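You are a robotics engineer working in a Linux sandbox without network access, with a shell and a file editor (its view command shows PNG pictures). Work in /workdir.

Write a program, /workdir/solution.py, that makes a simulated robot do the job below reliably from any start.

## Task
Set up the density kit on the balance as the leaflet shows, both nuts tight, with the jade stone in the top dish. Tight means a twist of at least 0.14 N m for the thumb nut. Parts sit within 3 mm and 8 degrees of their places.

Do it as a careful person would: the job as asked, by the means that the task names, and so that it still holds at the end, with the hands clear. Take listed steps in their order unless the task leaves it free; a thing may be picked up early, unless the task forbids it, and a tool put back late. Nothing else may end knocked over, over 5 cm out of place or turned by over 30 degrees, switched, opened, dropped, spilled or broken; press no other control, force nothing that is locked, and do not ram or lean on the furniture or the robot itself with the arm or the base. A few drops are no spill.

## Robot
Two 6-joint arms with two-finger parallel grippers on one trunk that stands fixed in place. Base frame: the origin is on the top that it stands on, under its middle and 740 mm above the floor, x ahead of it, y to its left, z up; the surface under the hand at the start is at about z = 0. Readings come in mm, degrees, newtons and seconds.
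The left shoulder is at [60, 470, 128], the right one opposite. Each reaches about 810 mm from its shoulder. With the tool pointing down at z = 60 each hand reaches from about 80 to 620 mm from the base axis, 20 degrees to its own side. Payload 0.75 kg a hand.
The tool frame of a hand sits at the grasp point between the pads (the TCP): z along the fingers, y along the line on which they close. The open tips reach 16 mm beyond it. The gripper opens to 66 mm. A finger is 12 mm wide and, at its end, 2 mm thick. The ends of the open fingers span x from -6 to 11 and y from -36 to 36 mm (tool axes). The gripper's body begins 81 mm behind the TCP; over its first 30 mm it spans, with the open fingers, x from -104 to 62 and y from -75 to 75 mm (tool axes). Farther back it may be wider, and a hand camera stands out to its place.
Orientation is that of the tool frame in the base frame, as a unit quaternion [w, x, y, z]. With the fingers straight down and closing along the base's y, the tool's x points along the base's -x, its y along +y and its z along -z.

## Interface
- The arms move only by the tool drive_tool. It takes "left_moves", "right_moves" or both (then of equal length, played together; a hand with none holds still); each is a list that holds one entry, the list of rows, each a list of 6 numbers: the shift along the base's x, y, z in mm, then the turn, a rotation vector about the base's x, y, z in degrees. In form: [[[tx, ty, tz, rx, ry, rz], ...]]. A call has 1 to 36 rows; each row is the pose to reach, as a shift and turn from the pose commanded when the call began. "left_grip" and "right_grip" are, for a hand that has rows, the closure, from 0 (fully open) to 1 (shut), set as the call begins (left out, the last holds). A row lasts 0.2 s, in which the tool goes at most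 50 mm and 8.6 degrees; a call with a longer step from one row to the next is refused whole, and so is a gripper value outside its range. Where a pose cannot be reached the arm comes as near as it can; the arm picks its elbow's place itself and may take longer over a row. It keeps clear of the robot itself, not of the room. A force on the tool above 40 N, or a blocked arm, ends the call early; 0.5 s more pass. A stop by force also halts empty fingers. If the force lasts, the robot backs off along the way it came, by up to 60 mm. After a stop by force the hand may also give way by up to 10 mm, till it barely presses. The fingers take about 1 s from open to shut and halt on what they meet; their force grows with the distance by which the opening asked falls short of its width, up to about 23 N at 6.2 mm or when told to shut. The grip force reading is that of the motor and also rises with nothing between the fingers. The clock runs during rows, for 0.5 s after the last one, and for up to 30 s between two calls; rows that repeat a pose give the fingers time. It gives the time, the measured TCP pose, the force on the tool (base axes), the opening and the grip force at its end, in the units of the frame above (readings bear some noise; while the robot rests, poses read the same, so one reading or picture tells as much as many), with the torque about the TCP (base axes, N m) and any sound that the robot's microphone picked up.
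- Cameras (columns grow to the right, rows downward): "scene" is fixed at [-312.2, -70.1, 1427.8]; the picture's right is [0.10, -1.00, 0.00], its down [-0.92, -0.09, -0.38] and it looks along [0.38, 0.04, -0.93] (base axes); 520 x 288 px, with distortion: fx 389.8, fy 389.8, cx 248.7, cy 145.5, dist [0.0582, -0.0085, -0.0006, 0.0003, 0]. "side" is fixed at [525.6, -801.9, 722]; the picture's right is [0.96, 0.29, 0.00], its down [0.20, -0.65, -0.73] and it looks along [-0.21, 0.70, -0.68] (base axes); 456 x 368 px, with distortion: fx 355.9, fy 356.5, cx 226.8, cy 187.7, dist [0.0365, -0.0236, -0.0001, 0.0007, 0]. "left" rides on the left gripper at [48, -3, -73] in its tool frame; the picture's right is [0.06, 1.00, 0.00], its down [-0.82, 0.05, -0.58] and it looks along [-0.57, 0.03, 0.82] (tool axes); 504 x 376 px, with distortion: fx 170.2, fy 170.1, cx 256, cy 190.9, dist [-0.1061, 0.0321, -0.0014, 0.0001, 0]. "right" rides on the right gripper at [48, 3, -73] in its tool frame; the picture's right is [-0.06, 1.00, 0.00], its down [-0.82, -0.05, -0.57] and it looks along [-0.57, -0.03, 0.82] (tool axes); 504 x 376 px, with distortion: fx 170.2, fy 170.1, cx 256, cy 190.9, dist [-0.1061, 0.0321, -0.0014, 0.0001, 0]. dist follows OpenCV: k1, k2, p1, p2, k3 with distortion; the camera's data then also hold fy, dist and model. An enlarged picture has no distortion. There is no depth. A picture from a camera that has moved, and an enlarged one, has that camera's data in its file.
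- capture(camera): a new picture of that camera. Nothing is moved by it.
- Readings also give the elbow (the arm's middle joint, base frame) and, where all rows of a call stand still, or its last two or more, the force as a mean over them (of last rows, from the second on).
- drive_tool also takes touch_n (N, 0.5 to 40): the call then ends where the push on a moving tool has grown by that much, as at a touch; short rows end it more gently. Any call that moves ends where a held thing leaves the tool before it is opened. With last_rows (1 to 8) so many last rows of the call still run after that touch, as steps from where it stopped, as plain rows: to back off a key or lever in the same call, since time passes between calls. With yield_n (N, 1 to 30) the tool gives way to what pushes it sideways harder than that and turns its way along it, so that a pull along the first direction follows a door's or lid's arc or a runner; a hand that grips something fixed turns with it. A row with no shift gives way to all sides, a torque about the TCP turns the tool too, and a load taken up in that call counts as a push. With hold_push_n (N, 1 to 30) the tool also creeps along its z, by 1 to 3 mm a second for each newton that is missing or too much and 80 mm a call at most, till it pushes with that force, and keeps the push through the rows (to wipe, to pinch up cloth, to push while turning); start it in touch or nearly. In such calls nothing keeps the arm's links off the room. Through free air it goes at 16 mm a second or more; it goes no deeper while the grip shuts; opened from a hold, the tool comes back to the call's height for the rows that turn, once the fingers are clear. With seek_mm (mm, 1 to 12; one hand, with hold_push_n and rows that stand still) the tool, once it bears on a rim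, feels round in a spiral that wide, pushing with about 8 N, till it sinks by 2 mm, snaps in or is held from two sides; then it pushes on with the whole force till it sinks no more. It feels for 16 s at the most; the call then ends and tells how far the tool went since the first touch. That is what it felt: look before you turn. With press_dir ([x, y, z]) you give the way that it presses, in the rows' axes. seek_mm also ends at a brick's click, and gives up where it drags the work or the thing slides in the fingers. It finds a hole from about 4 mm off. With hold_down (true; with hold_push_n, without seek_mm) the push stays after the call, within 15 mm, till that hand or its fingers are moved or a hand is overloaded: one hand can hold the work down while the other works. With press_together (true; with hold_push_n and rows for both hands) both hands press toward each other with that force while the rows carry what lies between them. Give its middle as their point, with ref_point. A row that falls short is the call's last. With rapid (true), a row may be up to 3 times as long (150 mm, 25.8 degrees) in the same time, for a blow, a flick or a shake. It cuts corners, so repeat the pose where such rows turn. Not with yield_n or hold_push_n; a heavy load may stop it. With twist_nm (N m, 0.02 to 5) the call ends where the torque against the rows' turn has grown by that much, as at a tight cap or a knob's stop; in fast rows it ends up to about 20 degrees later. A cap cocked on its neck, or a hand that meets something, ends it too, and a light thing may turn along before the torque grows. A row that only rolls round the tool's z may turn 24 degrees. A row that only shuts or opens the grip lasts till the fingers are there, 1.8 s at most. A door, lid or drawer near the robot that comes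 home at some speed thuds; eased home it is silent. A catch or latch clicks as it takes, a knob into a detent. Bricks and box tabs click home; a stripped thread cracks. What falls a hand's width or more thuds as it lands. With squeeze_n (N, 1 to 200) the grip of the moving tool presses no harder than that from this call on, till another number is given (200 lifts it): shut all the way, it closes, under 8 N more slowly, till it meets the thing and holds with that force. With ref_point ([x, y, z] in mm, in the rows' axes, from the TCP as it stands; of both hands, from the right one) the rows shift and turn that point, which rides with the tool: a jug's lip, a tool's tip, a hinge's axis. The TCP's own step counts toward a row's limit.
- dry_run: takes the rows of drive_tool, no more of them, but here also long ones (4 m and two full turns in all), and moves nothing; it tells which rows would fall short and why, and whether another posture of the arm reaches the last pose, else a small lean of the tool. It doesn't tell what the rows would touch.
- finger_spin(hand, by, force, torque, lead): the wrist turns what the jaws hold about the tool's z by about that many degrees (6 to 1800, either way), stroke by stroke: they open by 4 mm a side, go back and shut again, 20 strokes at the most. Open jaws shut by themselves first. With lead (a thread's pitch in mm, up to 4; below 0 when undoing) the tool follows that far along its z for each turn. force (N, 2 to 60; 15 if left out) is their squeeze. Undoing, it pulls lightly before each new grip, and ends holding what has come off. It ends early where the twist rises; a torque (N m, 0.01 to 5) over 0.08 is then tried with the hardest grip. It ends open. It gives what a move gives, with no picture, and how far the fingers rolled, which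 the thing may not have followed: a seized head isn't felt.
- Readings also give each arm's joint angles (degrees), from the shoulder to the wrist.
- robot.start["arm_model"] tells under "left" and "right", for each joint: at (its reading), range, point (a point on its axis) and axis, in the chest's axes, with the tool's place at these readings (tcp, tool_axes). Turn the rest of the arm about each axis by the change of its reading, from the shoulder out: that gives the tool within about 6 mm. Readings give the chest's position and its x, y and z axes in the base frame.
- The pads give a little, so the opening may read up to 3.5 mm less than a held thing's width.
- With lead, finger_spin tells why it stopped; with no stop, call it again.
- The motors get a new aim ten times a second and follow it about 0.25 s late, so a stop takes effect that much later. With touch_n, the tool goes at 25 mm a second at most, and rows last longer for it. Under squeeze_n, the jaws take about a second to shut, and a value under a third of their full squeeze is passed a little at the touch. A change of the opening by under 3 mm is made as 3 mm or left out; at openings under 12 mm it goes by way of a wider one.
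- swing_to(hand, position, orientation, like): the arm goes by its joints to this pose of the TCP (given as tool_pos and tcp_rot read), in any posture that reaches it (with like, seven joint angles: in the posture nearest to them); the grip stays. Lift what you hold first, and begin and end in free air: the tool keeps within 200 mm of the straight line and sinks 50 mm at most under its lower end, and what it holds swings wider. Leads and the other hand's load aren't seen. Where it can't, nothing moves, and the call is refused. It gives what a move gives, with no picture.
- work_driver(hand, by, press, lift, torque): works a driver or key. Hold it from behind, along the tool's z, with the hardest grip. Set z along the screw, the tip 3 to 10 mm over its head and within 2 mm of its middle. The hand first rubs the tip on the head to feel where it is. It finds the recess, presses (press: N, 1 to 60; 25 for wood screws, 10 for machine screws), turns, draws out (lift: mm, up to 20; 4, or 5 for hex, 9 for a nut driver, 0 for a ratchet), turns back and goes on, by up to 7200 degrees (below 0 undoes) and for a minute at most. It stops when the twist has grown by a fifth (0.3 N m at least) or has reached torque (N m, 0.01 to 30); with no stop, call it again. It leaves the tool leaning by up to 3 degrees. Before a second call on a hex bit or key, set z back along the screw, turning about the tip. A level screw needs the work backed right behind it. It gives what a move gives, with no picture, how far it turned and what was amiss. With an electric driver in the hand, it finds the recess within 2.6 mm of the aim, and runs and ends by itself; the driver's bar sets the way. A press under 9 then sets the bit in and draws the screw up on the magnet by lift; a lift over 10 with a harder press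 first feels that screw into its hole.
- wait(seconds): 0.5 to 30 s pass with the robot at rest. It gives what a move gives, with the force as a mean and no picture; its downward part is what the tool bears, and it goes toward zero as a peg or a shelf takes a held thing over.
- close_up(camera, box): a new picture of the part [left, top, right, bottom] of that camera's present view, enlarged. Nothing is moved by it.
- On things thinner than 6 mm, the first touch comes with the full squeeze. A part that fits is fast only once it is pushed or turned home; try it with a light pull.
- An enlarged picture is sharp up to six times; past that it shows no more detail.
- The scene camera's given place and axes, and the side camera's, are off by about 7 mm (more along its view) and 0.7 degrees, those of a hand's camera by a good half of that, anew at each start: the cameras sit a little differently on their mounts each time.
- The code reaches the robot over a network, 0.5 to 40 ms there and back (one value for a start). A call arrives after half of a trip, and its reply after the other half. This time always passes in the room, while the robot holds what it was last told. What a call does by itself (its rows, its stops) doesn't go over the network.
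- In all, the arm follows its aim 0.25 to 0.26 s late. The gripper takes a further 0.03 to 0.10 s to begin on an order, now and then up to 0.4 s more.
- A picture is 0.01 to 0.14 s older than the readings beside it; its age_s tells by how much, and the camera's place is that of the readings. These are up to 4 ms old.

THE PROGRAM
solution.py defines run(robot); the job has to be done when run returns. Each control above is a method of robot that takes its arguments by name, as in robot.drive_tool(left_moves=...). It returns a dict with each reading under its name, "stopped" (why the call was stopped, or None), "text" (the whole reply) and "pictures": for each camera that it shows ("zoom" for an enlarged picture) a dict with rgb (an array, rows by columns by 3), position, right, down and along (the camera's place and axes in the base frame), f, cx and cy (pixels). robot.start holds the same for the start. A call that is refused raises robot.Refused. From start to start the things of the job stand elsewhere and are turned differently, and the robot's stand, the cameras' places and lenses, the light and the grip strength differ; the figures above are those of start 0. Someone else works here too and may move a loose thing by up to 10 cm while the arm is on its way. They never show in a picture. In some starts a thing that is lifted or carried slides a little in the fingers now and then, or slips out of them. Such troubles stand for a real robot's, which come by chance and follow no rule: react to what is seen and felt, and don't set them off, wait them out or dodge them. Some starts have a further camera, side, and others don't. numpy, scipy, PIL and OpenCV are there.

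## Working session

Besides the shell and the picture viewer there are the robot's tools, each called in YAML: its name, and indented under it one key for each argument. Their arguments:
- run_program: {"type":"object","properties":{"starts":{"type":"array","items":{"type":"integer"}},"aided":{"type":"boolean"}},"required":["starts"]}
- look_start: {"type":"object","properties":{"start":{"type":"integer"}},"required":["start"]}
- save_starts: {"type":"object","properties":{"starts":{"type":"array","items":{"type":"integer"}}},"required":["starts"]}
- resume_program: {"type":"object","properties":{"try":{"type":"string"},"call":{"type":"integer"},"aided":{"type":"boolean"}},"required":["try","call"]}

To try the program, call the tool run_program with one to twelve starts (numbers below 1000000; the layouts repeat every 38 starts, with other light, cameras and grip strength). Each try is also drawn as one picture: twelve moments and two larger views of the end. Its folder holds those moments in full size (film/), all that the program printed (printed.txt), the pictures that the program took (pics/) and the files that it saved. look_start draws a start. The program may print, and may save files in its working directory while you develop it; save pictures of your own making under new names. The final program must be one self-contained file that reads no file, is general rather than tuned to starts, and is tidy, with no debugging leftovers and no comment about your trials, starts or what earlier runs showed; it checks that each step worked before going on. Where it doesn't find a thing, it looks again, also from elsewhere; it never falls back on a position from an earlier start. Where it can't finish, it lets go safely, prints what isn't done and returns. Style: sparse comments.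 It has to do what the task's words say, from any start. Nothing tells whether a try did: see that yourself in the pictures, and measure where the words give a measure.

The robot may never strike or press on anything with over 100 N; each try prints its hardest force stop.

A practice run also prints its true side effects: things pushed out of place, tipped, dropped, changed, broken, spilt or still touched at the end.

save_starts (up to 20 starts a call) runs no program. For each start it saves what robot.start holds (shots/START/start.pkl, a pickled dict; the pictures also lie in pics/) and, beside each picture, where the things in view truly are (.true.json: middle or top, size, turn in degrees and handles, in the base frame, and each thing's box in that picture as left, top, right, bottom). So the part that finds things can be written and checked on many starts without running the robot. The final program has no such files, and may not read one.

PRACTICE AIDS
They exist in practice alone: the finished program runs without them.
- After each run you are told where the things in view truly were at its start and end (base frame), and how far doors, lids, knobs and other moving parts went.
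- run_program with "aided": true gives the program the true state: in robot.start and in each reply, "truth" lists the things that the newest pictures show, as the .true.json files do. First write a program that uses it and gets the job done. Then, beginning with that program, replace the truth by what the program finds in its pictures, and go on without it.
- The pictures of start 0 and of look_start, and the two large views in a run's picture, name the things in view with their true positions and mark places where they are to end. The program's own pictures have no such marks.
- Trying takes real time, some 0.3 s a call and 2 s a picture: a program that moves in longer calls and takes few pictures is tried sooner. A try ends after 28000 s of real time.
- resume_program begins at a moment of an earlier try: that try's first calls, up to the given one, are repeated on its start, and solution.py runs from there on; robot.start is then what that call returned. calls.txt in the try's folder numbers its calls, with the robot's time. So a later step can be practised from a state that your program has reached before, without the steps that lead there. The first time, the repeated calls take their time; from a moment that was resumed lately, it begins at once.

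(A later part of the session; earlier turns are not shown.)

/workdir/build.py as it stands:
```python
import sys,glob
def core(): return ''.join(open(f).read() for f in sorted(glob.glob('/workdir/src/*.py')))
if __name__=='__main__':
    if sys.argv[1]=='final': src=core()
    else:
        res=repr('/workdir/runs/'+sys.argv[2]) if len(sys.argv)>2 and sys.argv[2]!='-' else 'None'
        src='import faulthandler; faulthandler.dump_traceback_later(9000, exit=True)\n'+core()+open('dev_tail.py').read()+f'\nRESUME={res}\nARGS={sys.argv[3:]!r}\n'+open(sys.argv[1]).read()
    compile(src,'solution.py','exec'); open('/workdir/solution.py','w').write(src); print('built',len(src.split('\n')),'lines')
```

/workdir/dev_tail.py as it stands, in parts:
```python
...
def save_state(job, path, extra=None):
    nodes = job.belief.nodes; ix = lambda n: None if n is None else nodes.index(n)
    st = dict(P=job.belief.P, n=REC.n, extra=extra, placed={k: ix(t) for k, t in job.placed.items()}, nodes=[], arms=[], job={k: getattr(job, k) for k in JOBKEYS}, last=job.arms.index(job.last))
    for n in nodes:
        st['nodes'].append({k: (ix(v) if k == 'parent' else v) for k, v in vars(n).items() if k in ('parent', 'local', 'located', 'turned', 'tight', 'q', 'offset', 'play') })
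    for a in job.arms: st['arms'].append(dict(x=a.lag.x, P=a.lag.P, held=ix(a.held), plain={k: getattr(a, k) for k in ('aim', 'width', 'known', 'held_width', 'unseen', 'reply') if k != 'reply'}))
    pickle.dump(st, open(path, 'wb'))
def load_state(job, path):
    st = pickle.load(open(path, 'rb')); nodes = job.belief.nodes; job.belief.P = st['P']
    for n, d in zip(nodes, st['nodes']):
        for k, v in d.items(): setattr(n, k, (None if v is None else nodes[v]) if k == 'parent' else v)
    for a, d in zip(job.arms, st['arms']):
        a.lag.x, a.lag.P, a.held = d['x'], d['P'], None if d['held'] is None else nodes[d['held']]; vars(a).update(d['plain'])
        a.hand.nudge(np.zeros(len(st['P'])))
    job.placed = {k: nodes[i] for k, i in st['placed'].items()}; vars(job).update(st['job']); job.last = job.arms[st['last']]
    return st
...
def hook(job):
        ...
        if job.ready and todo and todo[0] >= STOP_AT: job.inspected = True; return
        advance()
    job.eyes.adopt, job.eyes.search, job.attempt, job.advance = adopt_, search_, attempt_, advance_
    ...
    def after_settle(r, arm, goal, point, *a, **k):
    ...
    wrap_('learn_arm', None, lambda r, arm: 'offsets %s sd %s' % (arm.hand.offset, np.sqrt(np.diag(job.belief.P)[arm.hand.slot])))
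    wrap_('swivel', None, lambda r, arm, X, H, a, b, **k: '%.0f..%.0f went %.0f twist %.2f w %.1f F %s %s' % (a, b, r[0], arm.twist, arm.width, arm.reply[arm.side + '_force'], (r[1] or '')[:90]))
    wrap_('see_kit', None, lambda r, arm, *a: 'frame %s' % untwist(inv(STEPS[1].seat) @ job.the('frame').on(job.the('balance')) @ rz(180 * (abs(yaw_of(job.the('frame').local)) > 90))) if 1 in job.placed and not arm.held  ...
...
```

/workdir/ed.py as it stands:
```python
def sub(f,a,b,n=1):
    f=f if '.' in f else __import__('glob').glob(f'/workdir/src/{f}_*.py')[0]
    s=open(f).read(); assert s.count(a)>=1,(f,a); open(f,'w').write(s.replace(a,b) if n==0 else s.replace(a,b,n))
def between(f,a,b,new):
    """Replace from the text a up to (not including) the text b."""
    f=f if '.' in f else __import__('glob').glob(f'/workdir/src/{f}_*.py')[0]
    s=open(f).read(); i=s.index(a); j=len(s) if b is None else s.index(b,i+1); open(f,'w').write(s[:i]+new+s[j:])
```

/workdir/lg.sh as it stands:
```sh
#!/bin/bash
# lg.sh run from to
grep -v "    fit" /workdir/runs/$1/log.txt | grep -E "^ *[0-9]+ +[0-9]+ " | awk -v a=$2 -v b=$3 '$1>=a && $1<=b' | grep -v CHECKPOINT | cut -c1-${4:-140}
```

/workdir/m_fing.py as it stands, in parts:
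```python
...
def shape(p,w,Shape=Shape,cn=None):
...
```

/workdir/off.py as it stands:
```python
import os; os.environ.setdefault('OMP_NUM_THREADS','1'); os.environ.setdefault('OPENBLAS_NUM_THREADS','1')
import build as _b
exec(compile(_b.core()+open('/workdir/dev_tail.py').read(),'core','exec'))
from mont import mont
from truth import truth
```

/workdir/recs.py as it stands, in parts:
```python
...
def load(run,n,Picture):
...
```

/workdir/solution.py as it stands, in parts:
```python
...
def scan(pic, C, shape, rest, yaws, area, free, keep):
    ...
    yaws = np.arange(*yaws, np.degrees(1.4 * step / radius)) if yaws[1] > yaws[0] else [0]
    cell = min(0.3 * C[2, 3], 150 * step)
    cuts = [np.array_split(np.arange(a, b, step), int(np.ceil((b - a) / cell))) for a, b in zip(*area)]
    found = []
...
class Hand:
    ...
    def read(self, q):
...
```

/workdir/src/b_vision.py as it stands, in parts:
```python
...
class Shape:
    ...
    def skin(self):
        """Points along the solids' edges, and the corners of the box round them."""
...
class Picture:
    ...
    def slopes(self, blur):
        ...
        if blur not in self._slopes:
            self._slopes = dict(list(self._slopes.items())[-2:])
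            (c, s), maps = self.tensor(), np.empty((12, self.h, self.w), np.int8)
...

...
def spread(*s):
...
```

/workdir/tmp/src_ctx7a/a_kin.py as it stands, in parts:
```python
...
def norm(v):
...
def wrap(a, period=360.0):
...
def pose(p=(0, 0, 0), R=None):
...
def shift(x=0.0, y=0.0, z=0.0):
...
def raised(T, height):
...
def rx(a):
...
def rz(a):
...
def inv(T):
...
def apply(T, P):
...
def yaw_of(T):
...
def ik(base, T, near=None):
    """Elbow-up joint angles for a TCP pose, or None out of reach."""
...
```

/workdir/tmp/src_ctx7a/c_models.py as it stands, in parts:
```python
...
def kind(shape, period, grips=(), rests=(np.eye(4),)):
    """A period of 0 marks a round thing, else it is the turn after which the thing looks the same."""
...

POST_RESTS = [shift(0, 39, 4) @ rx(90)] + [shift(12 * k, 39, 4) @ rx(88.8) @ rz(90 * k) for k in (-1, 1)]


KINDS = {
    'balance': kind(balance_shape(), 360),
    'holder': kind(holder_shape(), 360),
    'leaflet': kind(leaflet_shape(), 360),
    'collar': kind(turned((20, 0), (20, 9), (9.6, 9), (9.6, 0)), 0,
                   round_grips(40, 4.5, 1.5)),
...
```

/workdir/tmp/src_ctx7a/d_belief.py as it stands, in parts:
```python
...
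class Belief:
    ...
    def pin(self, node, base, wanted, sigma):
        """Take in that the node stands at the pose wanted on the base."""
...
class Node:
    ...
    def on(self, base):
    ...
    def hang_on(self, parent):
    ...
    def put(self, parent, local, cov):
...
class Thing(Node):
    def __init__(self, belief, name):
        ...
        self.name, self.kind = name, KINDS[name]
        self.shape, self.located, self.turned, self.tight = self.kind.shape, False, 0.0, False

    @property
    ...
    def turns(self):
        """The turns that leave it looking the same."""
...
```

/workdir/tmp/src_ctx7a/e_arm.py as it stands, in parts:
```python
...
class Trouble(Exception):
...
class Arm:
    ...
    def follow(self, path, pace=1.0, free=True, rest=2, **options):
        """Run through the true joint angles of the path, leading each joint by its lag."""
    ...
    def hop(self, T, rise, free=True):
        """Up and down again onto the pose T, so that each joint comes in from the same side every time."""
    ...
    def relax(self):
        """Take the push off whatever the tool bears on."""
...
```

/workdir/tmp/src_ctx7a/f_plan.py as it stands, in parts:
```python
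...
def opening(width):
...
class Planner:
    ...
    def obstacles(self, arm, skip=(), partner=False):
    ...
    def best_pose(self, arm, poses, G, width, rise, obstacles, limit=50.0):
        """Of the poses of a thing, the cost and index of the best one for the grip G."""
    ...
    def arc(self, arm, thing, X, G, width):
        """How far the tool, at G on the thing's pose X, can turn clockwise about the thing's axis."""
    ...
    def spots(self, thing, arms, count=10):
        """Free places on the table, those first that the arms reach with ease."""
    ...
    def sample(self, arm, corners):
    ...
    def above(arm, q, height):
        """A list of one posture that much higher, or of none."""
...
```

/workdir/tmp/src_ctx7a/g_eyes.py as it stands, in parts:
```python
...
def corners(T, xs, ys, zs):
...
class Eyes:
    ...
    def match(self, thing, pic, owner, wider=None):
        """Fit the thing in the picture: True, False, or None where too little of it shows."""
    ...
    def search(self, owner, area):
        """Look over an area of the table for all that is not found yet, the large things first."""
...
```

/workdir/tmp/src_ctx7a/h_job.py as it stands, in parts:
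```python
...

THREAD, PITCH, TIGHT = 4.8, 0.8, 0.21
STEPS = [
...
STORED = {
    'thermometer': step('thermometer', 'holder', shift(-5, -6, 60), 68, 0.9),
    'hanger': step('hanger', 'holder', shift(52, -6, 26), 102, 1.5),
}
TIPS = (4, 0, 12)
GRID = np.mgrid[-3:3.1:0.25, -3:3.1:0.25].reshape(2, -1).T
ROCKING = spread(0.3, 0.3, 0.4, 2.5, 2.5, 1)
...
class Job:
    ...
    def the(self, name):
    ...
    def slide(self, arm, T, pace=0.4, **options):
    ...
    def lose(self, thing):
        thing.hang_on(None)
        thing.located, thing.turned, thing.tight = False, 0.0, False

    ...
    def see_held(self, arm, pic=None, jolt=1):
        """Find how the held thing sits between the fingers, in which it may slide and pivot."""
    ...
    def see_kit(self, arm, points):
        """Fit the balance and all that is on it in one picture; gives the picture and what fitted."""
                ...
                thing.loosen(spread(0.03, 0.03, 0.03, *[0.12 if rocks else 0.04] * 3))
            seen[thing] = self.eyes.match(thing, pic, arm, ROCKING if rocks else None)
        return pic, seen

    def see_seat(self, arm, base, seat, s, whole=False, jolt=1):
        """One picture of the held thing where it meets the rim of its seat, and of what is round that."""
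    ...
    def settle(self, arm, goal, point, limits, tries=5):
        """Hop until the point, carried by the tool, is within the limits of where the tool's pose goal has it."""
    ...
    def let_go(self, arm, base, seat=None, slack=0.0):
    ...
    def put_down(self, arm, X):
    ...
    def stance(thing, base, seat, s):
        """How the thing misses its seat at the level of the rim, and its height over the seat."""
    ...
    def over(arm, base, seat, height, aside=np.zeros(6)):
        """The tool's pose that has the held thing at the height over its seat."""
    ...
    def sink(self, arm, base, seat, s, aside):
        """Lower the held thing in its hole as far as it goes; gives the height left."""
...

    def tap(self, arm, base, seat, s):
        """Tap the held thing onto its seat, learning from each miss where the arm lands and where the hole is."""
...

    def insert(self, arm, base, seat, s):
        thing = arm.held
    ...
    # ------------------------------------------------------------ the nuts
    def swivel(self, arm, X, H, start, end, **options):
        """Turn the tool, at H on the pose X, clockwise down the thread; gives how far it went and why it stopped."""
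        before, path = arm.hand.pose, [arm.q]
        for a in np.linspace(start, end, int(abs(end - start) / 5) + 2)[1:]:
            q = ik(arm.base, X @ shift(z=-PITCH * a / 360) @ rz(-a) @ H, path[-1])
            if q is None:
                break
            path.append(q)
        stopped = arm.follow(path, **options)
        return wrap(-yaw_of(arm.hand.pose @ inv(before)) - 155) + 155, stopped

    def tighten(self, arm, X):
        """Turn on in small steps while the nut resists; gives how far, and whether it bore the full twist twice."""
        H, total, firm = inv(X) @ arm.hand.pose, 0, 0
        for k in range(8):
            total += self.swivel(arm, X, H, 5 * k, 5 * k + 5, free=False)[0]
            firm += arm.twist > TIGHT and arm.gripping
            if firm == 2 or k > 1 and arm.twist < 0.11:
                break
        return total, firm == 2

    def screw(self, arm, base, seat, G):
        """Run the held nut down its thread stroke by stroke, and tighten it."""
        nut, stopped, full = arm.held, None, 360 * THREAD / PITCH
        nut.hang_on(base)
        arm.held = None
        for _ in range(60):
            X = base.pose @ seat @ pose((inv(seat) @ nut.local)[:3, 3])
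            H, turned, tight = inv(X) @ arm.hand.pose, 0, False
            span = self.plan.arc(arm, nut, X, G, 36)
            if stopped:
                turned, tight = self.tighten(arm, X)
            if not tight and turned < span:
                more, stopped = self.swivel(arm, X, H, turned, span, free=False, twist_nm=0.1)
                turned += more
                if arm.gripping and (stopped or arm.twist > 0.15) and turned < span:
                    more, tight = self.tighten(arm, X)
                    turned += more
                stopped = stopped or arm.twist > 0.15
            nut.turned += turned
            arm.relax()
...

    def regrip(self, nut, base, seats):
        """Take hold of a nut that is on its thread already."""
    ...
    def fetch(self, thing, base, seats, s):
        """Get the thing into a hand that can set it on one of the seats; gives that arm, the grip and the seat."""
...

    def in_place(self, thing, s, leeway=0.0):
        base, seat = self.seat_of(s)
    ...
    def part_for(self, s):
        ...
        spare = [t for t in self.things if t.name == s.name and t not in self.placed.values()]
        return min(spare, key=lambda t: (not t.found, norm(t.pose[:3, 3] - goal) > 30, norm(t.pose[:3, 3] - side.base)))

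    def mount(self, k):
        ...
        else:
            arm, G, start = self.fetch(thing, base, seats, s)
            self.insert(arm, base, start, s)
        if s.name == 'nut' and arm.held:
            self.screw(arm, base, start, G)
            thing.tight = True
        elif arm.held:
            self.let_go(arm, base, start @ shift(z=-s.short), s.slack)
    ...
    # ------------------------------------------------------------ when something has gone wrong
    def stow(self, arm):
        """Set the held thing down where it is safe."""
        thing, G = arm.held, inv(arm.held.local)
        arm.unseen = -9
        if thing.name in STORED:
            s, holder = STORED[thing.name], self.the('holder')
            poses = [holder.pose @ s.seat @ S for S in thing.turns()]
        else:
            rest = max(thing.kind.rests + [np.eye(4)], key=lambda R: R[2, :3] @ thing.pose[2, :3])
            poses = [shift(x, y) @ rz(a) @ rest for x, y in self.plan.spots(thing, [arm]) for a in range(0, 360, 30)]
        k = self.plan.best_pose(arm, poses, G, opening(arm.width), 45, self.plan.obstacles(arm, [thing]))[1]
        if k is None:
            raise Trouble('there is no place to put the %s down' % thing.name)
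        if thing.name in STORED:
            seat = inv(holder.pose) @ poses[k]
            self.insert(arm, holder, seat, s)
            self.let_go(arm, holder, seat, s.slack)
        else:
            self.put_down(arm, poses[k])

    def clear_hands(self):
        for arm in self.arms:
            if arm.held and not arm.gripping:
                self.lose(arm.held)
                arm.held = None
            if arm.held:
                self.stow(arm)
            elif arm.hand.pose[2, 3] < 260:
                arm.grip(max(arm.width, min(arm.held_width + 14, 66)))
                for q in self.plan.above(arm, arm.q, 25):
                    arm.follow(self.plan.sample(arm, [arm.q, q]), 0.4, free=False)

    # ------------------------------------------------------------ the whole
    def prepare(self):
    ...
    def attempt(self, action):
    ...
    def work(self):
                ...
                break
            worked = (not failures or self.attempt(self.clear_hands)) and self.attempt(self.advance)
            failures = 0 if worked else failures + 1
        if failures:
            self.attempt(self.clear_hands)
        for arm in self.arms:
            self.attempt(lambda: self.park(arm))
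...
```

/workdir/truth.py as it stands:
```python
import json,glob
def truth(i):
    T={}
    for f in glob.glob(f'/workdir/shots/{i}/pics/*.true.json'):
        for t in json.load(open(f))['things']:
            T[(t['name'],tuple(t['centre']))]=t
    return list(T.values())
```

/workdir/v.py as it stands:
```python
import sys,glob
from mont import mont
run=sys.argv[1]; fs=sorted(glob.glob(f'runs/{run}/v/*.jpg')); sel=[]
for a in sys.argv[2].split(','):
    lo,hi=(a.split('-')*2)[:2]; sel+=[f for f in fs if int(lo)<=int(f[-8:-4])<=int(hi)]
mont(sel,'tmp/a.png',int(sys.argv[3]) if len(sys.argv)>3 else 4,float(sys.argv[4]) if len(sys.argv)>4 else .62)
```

```bash
cd /workdir; ./lg.sh 014_start13 540 745 150 | grep -E "swivel|insert|sink|CATCH" | grep -v "\.\.0 went" | cut -c1-100; python3 - <<'E'
import re
for l in open('/workdir/runs/014_start13/log.txt'):
    if 'fit nut' in l and 548<int(l.split()[0])<750: print(l.split()[0],end=' ')
E
```

```text
 540  1979 swivel> 0..140 went 140 twist -0.03 w 20.7 F [-5.2, -13.1, 0.6] 
 546  2035 swivel> 0..135 went 135 twist 0.03 w 20.9 F [-5.7, -13.1, 0.1] 
 552  2089 swivel> 0..135 went 135 twist 0.05 w 20.7 F [-5.3, -14.5, 0.3] 
 558  2128 swivel> 0..135 went 135 twist -0.10 w 20.9 F [-4.2, -12.8, -0.9] 
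 564  2177 swivel> 0..135 went 135 twist -0.02 w 20.7 F [-6.1, -13.1, -0.1] 
 570  2226 swivel> 0..140 went 140 twist -0.02 w 20.9 F [-4.7, -12.4, -0.2] 
 576  2295 swivel> 0..140 went 140 twist -0.05 w 20.7 F [-5.4, -12.6, -0.2] 
 583  2371 swivel> 0..140 went 140 twist -0.01 w 20.9 F [1.7, 3.9, 4.3] stopped in row 28 (right han
 584  2383 swivel> 0..5 went 2 twist 0.08 w 20.9 F [-5.0, -12.5, -7.1] 
 585  2392 swivel> 5..10 went -0 twist 0.07 w 20.9 F [4.7, 11.7, 3.7] 
 586  2403 swivel> 10..15 went -0 twist 0.03 w 20.9 F [4.6, 10.4, 3.4] 
 594  2442 swivel> 0..5 went 5 twist 0.06 w 20.9 F [9.4, 9.9, 3.3] 
 595  2450 swivel> 5..10 went 5 twist 0.07 w 20.9 F [9.2, 8.3, 2.5] 
 596  2458 swivel> 10..15 went 5 twist 0.06 w 20.9 F [9.7, 8.8, 2.8] 
 597  2487 swivel> 15..140 went 125 twist 0.02 w 20.9 F [-4.8, -13.2, -0.1] 
 603  2542 swivel> 0..140 went 140 twist -0.01 w 20.7 F [-5.3, -13.8, 0.2] 
 609  2615 swivel> 0..140 went 139 twist -0.04 w 20.9 F [-4.3, -12.9, -0.2] 
 615  2689 swivel> 0..140 went 139 twist -0.07 w 20.9 F [-4.7, -13.7, 0.1] 
 621  2778 swivel> 0..140 went 140 twist 0.08 w 20.7 F [-2.3, -4.4, 0.6] 
 628  2873 swivel> 0..140 went 140 twist 0.00 w 20.9 F [-5.0, -12.4, -0.7] 
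 634  2948 swivel> 0..140 went 139 twist 0.04 w 20.7 F [-0.7, -2.7, 0.8] 
 641  2994 swivel> 0..140 went 140 twist 0.12 w 20.7 F [2.8, 8.2, 8.4] 
 647  3055 swivel> 0..140 went 140 twist 0.05 w 20.9 F [-4.8, -10.7, 0.3] 
 653  3115 swivel> 0..140 went 140 twist 0.01 w 20.9 F [-6.0, -12.6, -0.2] 
 659  3173 swivel> 0..140 went 140 twist 0.12 w 20.9 F [-6.3, -14.1, 0.5] 
 665  3233 swivel> 0..135 went 134 twist 0.16 w 20.9 F [-5.9, -13.5, 0.3] 
 666  3239 swivel> 0..5 went 4 twist 0.09 w 20.9 F [-6.5, -13.4, 0.5] 
 667  3248 swivel> 5..10 went 3 twist 0.02 w 20.9 F [-4.9, -9.5, 0.0] 
 668  3254 swivel> 10..15 went -0 twist 0.01 w 20.7 F [4.4, 10.4, 4.0] 
 675  3299 swivel> 0..140 went 139 twist 0.09 w 20.9 F [-5.7, -12.3, 1.1] 
 681  3361 swivel> 0..140 went 139 twist 0.13 w 20.9 F [-2.8, -6.2, 0.4] 
 687  3414 swivel> 0..140 went 139 twist 0.11 w 20.9 F [-5.3, -12.4, 0.0] 
 693  3480 swivel> 0..135 went 134 twist 0.21 w 20.9 F [-5.7, -14.2, -1.1] 
 694  3489 swivel> 0..5 went 5 twist 0.15 w 20.9 F [-6.5, -14.9, 0.3] 
 695  3497 swivel> 5..10 went 2 twist 0.18 w 20.9 F [-0.9, -0.6, 3.7] 
 696  3509 swivel> 10..15 went -0 twist 0.08 w 20.9 F [5.0, 11.8, 8.5] 
 702  3609 swivel> 0..140 went 139 twist 0.10 w 20.9 F [-4.1, -9.3, -1.2] 
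 708  3718 swivel> 0..140 went 139 twist 0.05 w 20.2 F [-6.8, -12.8, -0.1] 
 714  3820 swivel> 0..140 went 139 twist 0.14 w 20.9 F [-4.9, -13.0, 0.6] 
 720  3907 swivel> 0..140 went 140 twist 0.18 w 20.9 F [-5.2, -15.1, 1.0] 
 721  3918 swivel> 0..5 went 4 twist -0.16 w 21.2 F [2.1, 6.3, 17.0] 
 722  3929 swivel> 5..10 went 0 twist -0.02 w 20.9 F [-2.6, -6.4, -4.5] 
 723  3939 swivel> 10..15 went -0 twist -0.00 w 20.9 F [4.0, 12.7, 5.1] 
 730  3974 swivel> 0..140 went 0 twist -0.01 w 20.7 F [-7.3, -7.7, -3.9] stopped in row 3 (right han
 731  3981 swivel> 0..5 went 4 twist 0.23 w 20.7 F [9.4, 9.4, 1.4] 
 732  3989 swivel> 5..10 went 5 twist 0.20 w 20.7 F [10.2, 9.2, 1.8] 
 733  4000 swivel> 10..15 went 5 twist 0.14 w 20.9 F [8.5, 8.4, 1.7] 
 734  4010 swivel> 15..20 went 5 twist 0.15 w 20.9 F [10.2, 9.0, 2.1] 
 735  4021 swivel> 20..25 went 5 twist 0.05 w 20.9 F [7.5, 8.4, 1.7] 
 742  4064 swivel> 0..5 went 4 twist 0.22 w 20.7 F [9.0, 9.8, 3.1] 
 743  4076 swivel> 5..10 went 5 twist 0.25 w 20.7 F [10.5, 9.5, 2.4] 
550 556 562 568 574 580 591 601 607 613 619 625 632 638 645 651 657 663 673 679 685 691 700 706 712 718 728 739 747 
```

```bash
cd /workdir; cat > an_nz.py <<'E'
from off import *
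import glob,recs
run,a,b=sys.argv[1],int(sys.argv[2]),int(sys.argv[3])
out=[]
for f in sorted(glob.glob(f'runs/{run}/m/*.pkl')):
    n=int(f[-8:-4])
    if not a<=n<=b: continue
    st=pickle.load(open(f,'rb')); R={r['name']:r for r in st['recs']}
    if 'nut' in R and 'bar' in R:
        T=inv(R['bar']['T'])@R['nut']['T']; out.append('%d:%.1f(%.2f)'%(n,T[2,3]-10,R['nut']['score']))
print(' '.join(out))
E
python3 an_nz.py 014_start13 525 750; python3 an_nz.py 014_start3 490 700;  python3 v.py 014_start13 538,580,607,632,657,679,700,718,739,747 5 0.45
```

```text
525:33.0(0.66) 528:14.2(0.62) 530:7.3(0.60) 532:4.7(0.57) 537:4.9(0.58) 544:4.4(0.57) 550:4.4(0.57) 556:3.9(0.60) 562:3.5(0.58) 568:3.2(0.57) 574:2.9(0.61) 580:2.6(0.62) 591:2.4(0.62) 601:2.2(0.60) 607:1.9(0.58) 613:1.7(0.55) 619:1.4(0.59) 625:1.0(0.54) 632:0.8(0.58) 638:0.7(0.62) 645:0.7(0.57) 651:0.6(0.58) 657:0.6(0.57) 663:0.6(0.58) 673:0.6(0.55) 679:0.6(0.55) 685:0.7(0.57) 691:0.7(0.57) 700:0.7(0.57) 706:0.7(0.56) 712:0.6(0.55) 718:0.6(0.59) 728:0.5(0.55) 739:0.7(0.60) 747:0.2(0.62)
503:36.1(0.77) 504:36.2(0.57) 507:16.9(0.57) 509:8.6(0.61) 511:5.7(0.61) 518:5.7(0.67) 526:5.3(0.65) 534:5.1(0.63) 542:4.8(0.65) 550:4.3(0.66) 558:4.0(0.64) 566:3.3(0.66) 574:3.2(0.63) 582:3.0(0.64) 590:2.5(0.63) 598:2.3(0.65) 606:1.7(0.59) 614:1.5(0.60) 622:1.4(0.60) 634:1.3(0.65) 648:1.6(0.62) 655:1.3(0.62) 664:2.0(0.62) 681:1.4(0.54) 682:0.7(0.54) 685:0.6(0.53) 687:1.5(0.54) 695:0.3(0.59) 699:0.6(0.57)
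```

View /workdir/tmp/a.png

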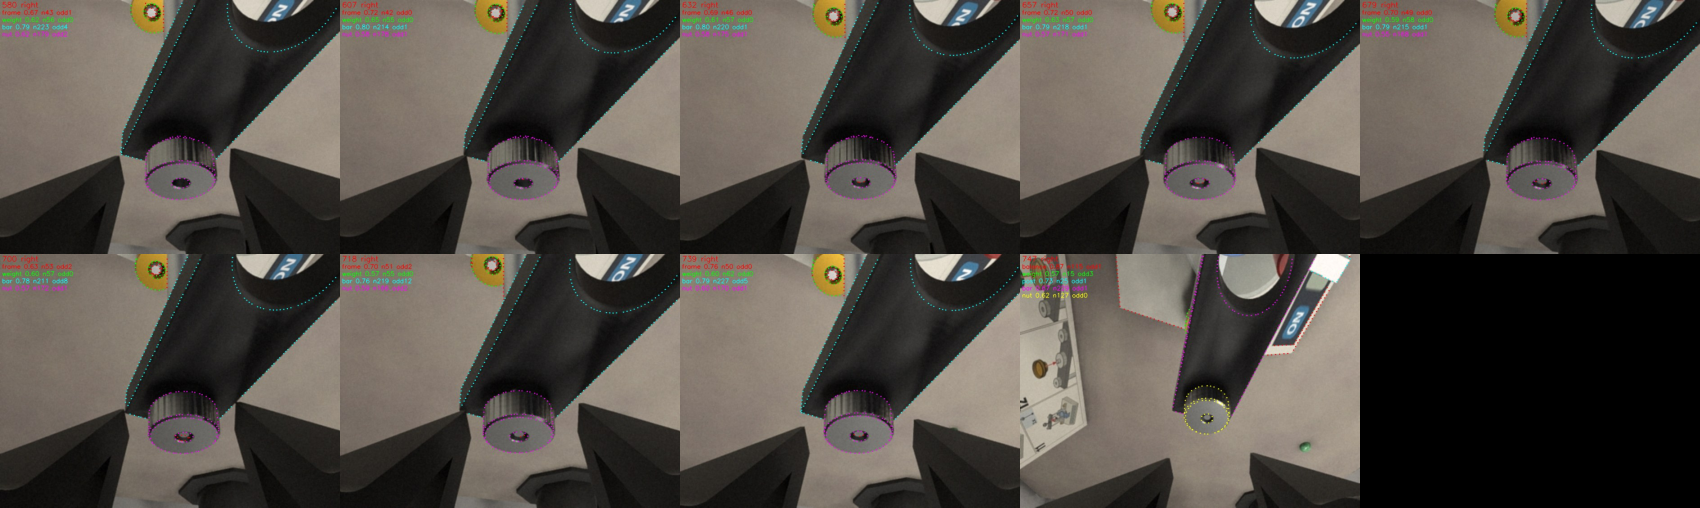

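```bash
cd /workdir; python3 - <<'E'
import pickle,re,numpy as np
for run,ns in (('014_start13',(594,641,693,731,733,735,742,743)),('014_start3',(483,484,652,653)),('014_start4',(568,569,570,720,721)),('014_start8',(644,645,801,813,847,848)),('012_start5',())):
    L={n:(nm,k,r) for n,nm,k,r in pickle.load(open(f'runs/{run}/calls.pkl','rb'))}
    for n in ns:
        nm,k,r=L[n]; s='right' if 'right_moves' in k else 'left'
        print(run,n,r.get(s+'_finger_force'),r.get(s+'_grip_width'),r.get(s+'_torque'),r.get(s+'_force'))
print(L[list(L)[-5]][2]['text'][:600])
E
python3 - <<'E'
import pickle
L=pickle.load(open('/workdir/runs/014_start4/calls.pkl','rb'))
print([r['text'] for n,nm,k,r in L if n==565][0])
E
```

```text
014_start13 594 21.2 20.9 [-0.07, 0.09, 0.12] [9.4, 9.9, 3.3]
014_start13 641 20.3 20.7 [-0.18, 0.15, -0.01] [2.8, 8.2, 8.4]
014_start13 693 20.6 20.9 [0.08, -0.02, 0.26] [-5.7, -14.2, -1.1]
014_start13 731 20.8 20.7 [-0.06, 0.14, 0.32] [9.4, 9.4, 1.4]
014_start13 733 21.2 20.9 [-0.07, 0.22, 0.27] [8.5, 8.4, 1.7]
014_start13 735 21.2 20.9 [-0.02, 0.14, 0.13] [7.5, 8.4, 1.7]
014_start13 742 20.5 20.7 [-0.04, 0.14, 0.3] [9.0, 9.8, 3.1]
014_start13 743 20.4 20.7 [-0.03, 0.09, 0.3] [10.5, 9.5, 2.4]
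014_start3 483 31.8 20.4 [0.13, 0.05, 0.31] [0.2, -1.5, -0.2]
014_start3 484 32.0 20.7 [-0.18, 0.12, 0.28] [6.5, 11.2, 2.4]
014_start3 652 22.0 0.0 [-0.19, 0.08, 0.02] [3.2, 4.3, 1.0]
014_start3 653 0.2 35.9 [-0.1, 0.03, 0.0] [2.7, 2.7, 1.6]
014_start4 568 33.0 20.3 [-0.16, 0.02, 0.2] [7.7, 10.9, 0.8]
014_start4 569 33.4 20.3 [-0.22, 0.14, 0.23] [4.4, 9.4, 7.1]
014_start4 570 32.9 20.3 [-0.09, 0.11, 0.29] [6.7, 8.7, -0.2]
014_start4 720 0.1 35.8 [0.03, 0.01, 0.02] [0.5, 1.3, -0.4]
014_start4 721 0.1 35.8 [0.02, -0.13, -0.1] [-8.4, -6.8, -3.7]
014_start8 644 0.0 35.9 [-0.09, 0.12, -0.02] [5.8, 6.8, 2.7]
014_start8 645 0.1 35.9 [-0.07, 0.08, -0.03] [6.1, 7.3, 2.6]
014_start8 801 30.8 20.6 [0.11, -0.13, 0.32] [-8.8, -11.7, -0.5]
014_start8 813 29.6 20.6 [-0.02, 0.14, 0.3] [-2.7, -4.8, 0.7]
014_start8 847 29.7 20.4 [-0.18, 0.07, 0.23] [9.3, 7.8, 4.6]
014_start8 848 30.1 20.6 [-0.11, 0.19, 0.31] [10.3, 7.2, 3.3]
clock: 683.3
left_tool_pos: [298.1, 466.5, 301.5]
left_tcp_rot: [0.047, -0.005, 0.998, 0.038]
left_force: [0.3, 0.1, 0.1]
left_mean force: [0.09, -0.17, -0.19]
left_torque: [-0.03, 0.02, 0.04]
left_grip_width: 44.9
left_finger_force: 0.1
left_joint angles: [4.8, -24.5, 0.0, 100.2, -4.8, 99.3, 4.3]
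left_elbow: [-10.1, 476.0, 425.9]
right_tool_pos: [329.2, -34.9, 216.8]
right_tcp_rot: [0.153, 0.148, 0.976, -0.049]
right_force: [-6.0, -13.0, -9.7]
right_mean force: [-6.8, -12.78, -9.93]
right_torque: [0.19, 0.0, 0.36]
right_grip_width: 20.4
right_finger_force: 30.9
right_joint angles: [65.4, 33.8
clock: 1104.2
left_tool_pos: [297.4, 457.9, 306.0]
left_tcp_rot: [0.051, 0.003, 0.999, -0.013]
left_force: [-0.5, 0.1, 0.5]
left_torque: [0.02, -0.01, -0.04]
left_grip_width: 45.0
left_finger_force: 0.0
left_joint angles: [1.8, -24.9, 0.0, 99.5, 1.3, 99.5, 1.7]
left_elbow: [-12.1, 471.9, 425.0]
right_tool_pos: [302.0, -43.9, 210.9]
right_tcp_rot: [-0.009, -0.052, 0.999, 0.005]
right_force: [-2.6, -5.3, 0.2]
right_torque: [-0.04, -0.05, -0.11]
right_grip_width: 20.8
right_finger_force: 32.6
right_joint angles: [59.9, 28.2, 0.0, 52.9, 1.2, 99.0, 54.1]
right_elbow: [157.0, -302.1, 363.9]
right joints allow a turn about the tool's z of: [120.0, -220.0]
chest position: [0.1, -0.1, 128.1]
chest axes: [[1.0, 0.0, 0.0], [0.0, 1.0, 0.0], [0.0, 0.0, 1.0]]
stopped in row 6 (right hand): the torque grew by the amount asked; the commanded pose is now the measured one
```

```bash
cd /workdir; python3 - <<'E'
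from ed import *
sub('h',"THREAD, PITCH, TIGHT = 4.8, 0.8, 0.21","THREAD, PITCH = 4.8, 0.8\nFULL_TURN = 360 * THREAD / PITCH")
between('h','    def tap(self, arm, base, seat, s):','    def insert(self','''    def touch_rim(self, thing, base, seat, s):
        """Take in that the held thing bears on the rim of its seat."""
        T = inv(seat) @ thing.on(base)
        self.belief.pin(thing, base, seat @ raised(T, s.gate - T[2, 3]), (99, 99, 0.8, 99, 99, 99))

    def tap(self, arm, base, seat, s):
        """Tap the held thing onto its seat, learning from each miss where the arm lands and where the hole is."""
        level, bias, odds, aloft, deep = s.gate, np.zeros(6), None, True, 0
        for k in range(26):
            if odds is None:
                odds = (1 + (GRID ** 2).sum(1) / 0.7) ** -2.2
            aside = np.r_[max(GRID, key=lambda p: odds @ np.exp(-((GRID - p) ** 2).sum(1) / 0.7)), 0, 0, 0, 0]
            low = level + 3 if aloft else max(level - 4.5, -2)
            self.hop(arm, self.over(arm, base, seat, low, aside - bias), max(level + 4 - low, 5), aloft)
            self.see_seat(arm, base, seat, s, whole=k % 9 == 8, jolt=1 if aloft else 3)
            miss, now = self.stance(arm.held, base, seat, s)
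            if not aloft and (now < level - 2 or now < 1.5) and norm(miss[:2]) < s.slack + 2.5:
                level = now if now < 0.8 else self.sink(arm, base, seat, s, aside - bias)
                if level < 1.5:
                    return True
                odds = None
                continue
            deep += max(level, now) < min(0.35 * s.gate, 5.5)
            if deep == 2:
                return True
            if not aloft and level == s.gate and -1.5 < now - level < 6:
                self.touch_rim(arm.held, base, seat, s)
                miss, _ = self.stance(arm.held, base, seat, s)
            gain = 0.5 if k == 0 else max(0.4, 0.8 - 0.1 * k)
            bias += gain * np.clip(miss - aside, -2.5, 2.5)
            if not aloft:
                odds = odds * (1 - 0.7 * np.exp(-((GRID - miss[:2]) ** 2).sum(1) / (2 * s.slack ** 2)))
            aloft = level > s.gate - 2 and norm((miss - aside)[:2]) > 1.6 + 0.1 * k
        return False

''')
between('h','    def swivel(self','    def regrip(self','''    def swivel(self, arm, X, H, start, end, **options):
        """Turn the tool, at H on the pose X, clockwise down the thread; gives how far it went."""
        before, path = arm.hand.pose, [arm.q]
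        for a in np.linspace(start, end, int(abs(end - start) / 5) + 2)[1:]:
            q = ik(arm.base, X @ shift(z=-PITCH * a / 360) @ rz(-a) @ H, path[-1])
            if q is None:
                break
            path.append(q)
        arm.follow(path, **options)
        return wrap(-yaw_of(arm.hand.pose @ inv(before)) - 155) + 155

    def stroke(self, arm, nut, X, span):
        """One clockwise stroke, in short steps where the nut may come home; gives how far it went."""
        H, a = inv(X) @ arm.hand.pose, 0
        while a < span and arm.gripping and not nut.tight:
            resists = a > 0 and arm.twist > 0.14 or nut.firm
            end = min(span, a + max(FULL_TURN - 70 - nut.turned, 7 if resists else 18))
            nut.turned += self.swivel(arm, X, H, a, end, free=False)
            a = end
            if nut.turned > 0.9 * FULL_TURN and arm.gripping:
                # Weak fingers slip round the seated nut before the higher reading is reached.
                nut.firm += arm.twist > (0.21 if nut.turned < FULL_TURN + 200 else 0.175)
        return a

    def screw(self, arm, base, seat, G):
        """Run the held nut down its thread stroke by stroke, and tighten it."""
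        nut = arm.held
        nut.hang_on(base)
        arm.held = None
        for _ in range(60):
            X = base.pose @ seat @ pose((inv(seat) @ nut.local)[:3, 3])
            span = self.plan.arc(arm, nut, X, G, 36)
            turned = self.stroke(arm, nut, X, span)
            if nut.tight:
                self.slide(arm, raised(arm.hand.pose, -1.5), 0.2, free=False)
            arm.relax()
            arm.grip(36)
            depth = THREAD * min(nut.turned / FULL_TURN, 1)
            nut.put(base, seat @ shift(z=-depth), spread(0.25, 0.25, 0.5, 0.5, 0.5, 0.1))
            if nut.tight:
                return self.slide(arm, raised(arm.hand.pose, 30))
            if span < 20 or nut.turned > 2 * FULL_TURN:
                break
            self.swivel(arm, nut.pose, G, turned, 0)
            pic, _ = self.see_kit(arm, corners(nut.pose, (-35, 35), (-25, 25), (-12, 20)))
            if not self.eyes.match(nut, pic, arm, spread(1, 1, 1.5, 1, 1, 0.1)):
                raise Trouble('the nut is not seen on its stud')
            self.settle(arm, base.pose @ seat @ pose((inv(seat) @ nut.local)[:3, 3]) @ G, TIPS, (1.5, 1.5, 1.4, 1.5, 1.5, 3))
            arm.grip(0)
        raise Trouble('the nut does not get tight')

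''')
sub('h',"""            self.screw(arm, base, start, G)
            thing.tight = True
""","""            self.screw(arm, base, start, G)
""")
sub('h',"thing.located, thing.turned, thing.tight = False, 0.0, False","thing.located, thing.turned, thing.firm = False, 0.0, 0")
sub('d',"self.shape, self.located, self.turned, self.tight = self.kind.shape, False, 0.0, False\n","""self.shape, self.located, self.turned, self.firm = self.kind.shape, False, 0.0, 0

    @property
    def tight(self):
        \"\"\"Whether a nut has borne the full twist twice.\"\"\"
        return self.firm > 1
""")
sub('h',"""            seen[thing] = self.eyes.match(thing, pic, arm, ROCKING if rocks else None)
""","""            seen[thing] = self.eyes.match(thing, pic, arm, ROCKING if rocks else None)
            if rocks and seen[thing] is False:
                seen[thing] = self.eyes.match(thing, pic, arm, spread(0.5, 0.5, 3, 5, 5, 3))
""")
# carry on with a part that is still in the hand
sub('h',"""        else:
            arm, G, start = self.fetch(thing, base, seats, s)
""","""        else:
            arm, G, start = self.in_hand(thing, base, seats, s) or self.fetch(thing, base, seats, s)
""")
sub('h',"""    def in_place(self, thing, s, leeway=0.0):""","""    def in_hand(self, thing, base, seats, s):
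        \"\"\"As fetch, for a thing that is held already; one that is held unfitly is put down.\"\"\"
        for arm in self.arms:
            if arm.held is thing:
                self.see_held(arm)
                grip = inv(thing.local), arm.width, 0
                finish = self.plan.strokes if s.name == 'nut' else self.plan.holds
                end = finish(thing, [base.pose @ X for X in seats], [grip], s.gate + 22, 12).get((arm, 0))
                if end:
                    return arm, grip[0], seats[end[1]]
                self.stow(arm)
                if not thing.found:
                    self.search([thing], arm)
        return None

    def in_place(self, thing, s, leeway=0.0):""")
sub('h',"""        return min(spare, key=lambda t: (not t.found, norm(t.pose[:3, 3] - goal) > 30, norm(t.pose[:3, 3] - side.base)))""",
"""        return min(spare, key=lambda t: (t.parent not in self.eyes.hands, not t.found, norm(t.pose[:3, 3] - goal) > 30,
                                         norm(t.pose[:3, 3] - side.base)))""")
between('h','    def stow(self, arm):','    # ------------------------------------------------------------ the whole','''    def stow(self, arm):
        """Set the held thing down where it is safe."""
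        thing, G = arm.held, inv(arm.held.local)
        arm.unseen, obstacles = -9, self.plan.obstacles(arm, [thing])
        if thing.name in STORED:
            s, holder = STORED[thing.name], self.the('holder')
            seats = [s.seat @ S for S in thing.turns()]
            k = self.plan.best_pose(arm, [holder.pose @ X for X in seats], G, opening(arm.width), 45, obstacles)[1]
            if k is not None:
                self.insert(arm, holder, seats[k], s)
                return self.let_go(arm, holder, seats[k], s.slack)
        for drop in (0, 8):
            for rest in sorted(thing.kind.rests + [np.eye(4)], key=lambda R: -R[2, :3] @ thing.pose[2, :3]):
                poses = [shift(x, y, drop) @ rz(a) @ rest for x, y in self.plan.spots(thing, [arm]) for a in range(0, 360, 30)]
                k = self.plan.best_pose(arm, poses, G, opening(arm.width), 45, obstacles)[1]
                if k is not None:
                    self.put_down(arm, poses[k])
                    return self.lose(thing)
        raise Trouble('there is no place to put the %s down' % thing.name)

    def clear_hands(self, stow=True):
        for arm in self.arms:
            if arm.held and not arm.gripping:
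                self.lose(arm.held)
                arm.held = None
            if arm.held and stow:
                self.stow(arm)
            elif not arm.held and arm.hand.pose[2, 3] < 260:
                arm.grip(max(arm.width, min(arm.held_width + 14, 66)))
                for q in self.plan.above(arm, arm.q, 25):
                    arm.follow(self.plan.sample(arm, [arm.q, q]), 0.4, free=False)

''')
sub('h',"""            worked = (not failures or self.attempt(self.clear_hands)) and self.attempt(self.advance)
            failures = 0 if worked else failures + 1""","""            if failures:
                self.attempt(lambda: self.clear_hands(stow=failures % 3 == 0))
            failures = 0 if self.attempt(self.advance) else failures + 1""")
sub('c',"POST_RESTS = [shift(0, 39, 4) @ rx(90)] + [shift(12 * k, 39, 4) @ rx(88.8) @ rz(90 * k) for k in (-1, 1)]",
"POST_RESTS = [shift(0, 39, 4) @ rx(90)] + [shift(12 * k, 39, 4) @ rx(88.8) @ rz(90 * k) for k in (-1, 1)]\nPOST_RESTS.append(shift(0, 39, 3.7) @ rx(69.2) @ rz(180))")
sub('/workdir/dev_tail.py',"'turned', 'tight', 'q'","'turned', 'firm', 'q'")
sub('/workdir/dev_tail.py',"'%.0f..%.0f went %.0f twist %.2f w %.1f F %s %s' % (a, b, r[0], arm.twist, arm.width, arm.reply[arm.side + '_force'], (r[1] or '')[:90])","'%.0f..%.0f went %.0f twist %.2f w %.1f F %s grip %s' % (a, b, r, arm.twist, arm.width, arm.reply[arm.side + '_force'], arm.reply[arm.side + '_finger_force'])")
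sub('/workdir/dev_tail.py',"setattr(n, k, (None","k != 'tight' and setattr(n, k, (None")
E
python3 - <<'E'
import sys; sys.path.insert(0,'/workdir')
from off import *
for R in POST_RESTS:
    P=apply(R,KINDS['post'].shape.skin()[0]); print(P.min(0),P.max(0), 'foot',apply(R,(0,4,0)),apply(R,(0,-4,0)),'ring',apply(R,(0,30.6,70)))
E
cat main_a.py
```

```text
[ -5.37 -39.     0.  ] [ 5.6  39.   34.54] foot [ 0. 39.  8.] [ 0. 39.  0.] ring [  0.  -31.   34.6]
[-16.   -39.1   -0.13] [18.54 39.08 11.  ] foot [-8. 39.  4.] [-16.  39.   4.] ring [ 18.6  -30.98   5.47]
[-18.54 -39.1    0.  ] [16.   39.08 11.23] foot [ 8. 39.  4.] [16. 39.  4.] ring [-18.6  -30.98   5.47]
[ -5.6  -44.76  -0.04] [ 5.37 40.42 35.14] foot [-0.   37.58 -0.04] [ 0.   40.42  7.44] ring [ -0.   -37.3   -0.05]

def run(robot):
    global STOP_AT
    job, st = begin(robot)
    if ARGS: STOP_AT = int(ARGS[0]) or 99
    try:
        job.work()
    except Exception:
        say(traceback.format_exc()); print(traceback.format_exc()[-300:])
    print('left', job.left_to_do(), 'clock', REC.clock)
    finish()
```

```bash
cd /workdir; python3 - <<'E'
from ed import *
sub('h',"""                self.stow(arm)
                if not thing.found:
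                    self.search([thing], arm)
        return None
""","""                self.stow(arm)
                raise Trouble('the %s had to be put down' % thing.name)
        return None
""")
sub('b',"cell = min(0.3 * C[2, 3], 150 * step)","cell = min(0.3 * C[2, 3], 100 * step)")
sub('b',"list(self._slopes.items())[-2:]","list(self._slopes.items())[-1:]")
E
python3 t_mem.py; python3 t_det.py 1 2 3 | cut -c1-250; python3 t_plan.py 3 | tail -3 | cut -c1-200; python3 build.py main_a.py - 0; python3 -c "import ast;ast.parse(open('solution.py').read())"
```

```text
{'stitch': (76, 0, 123), '__init__': (37, 5, 158), 'scan': (61, 32, 210), 'candidates': (61, 51, 230), 'refine': (6, 69, 231), 'worth': (14, 70, 233)} 259.5 259.69140625
1 15s  bal 0.77 hol 0.71 lea 0.67 col 0.82 fra 0.66 wei 0.73 wei 0.71 bri 0.66 bea 0.63 pos 0.72 bar 0.81 nut 0.62 nut 0.58 dis 0.62 jad 0.82 | false (np.float64(0.52), 'post') leaf [525. -45.]
2 17s  bal 0.73 hol 0.75 lea 0.62 col 0.81 fra 0.68 wei 0.74 wei 0.72 bri 0.69 bea 0.63 pos 0.62 bar 0.84 nut 0.59 nut 0.57 dis 0.66 jad 0.62 | false (np.float64(0.57), 'post') leaf [-2.  7.  1.]
3 16s  bal 0.72 hol 0.72 lea 0.53 col 0.81 fra 0.72 wei 0.73 wei 0.67 bri 0.65 bea 0.67 pos 0.71 bar 0.80 nut 0.67 nut 0.64 dis 0.57 jad 0.79 | false (np.float64(0.52), 'post') leaf [  6. -10.   0.]
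3 23s  col>r10(0.0) fra>l30(0.0) wei>r40(0.5) wei>r40(0.4) bri>l20(0.0) bea>PUT>r0(0.0) pos>HOl>r20(0.0) the>r20(0.0) bar>PUT>r20(0.1) nut>r0(0.4)span295 nut>r18(0.2)span145 han>r30(0.0) dis>r20(0.0) 
built 2487 lines
```

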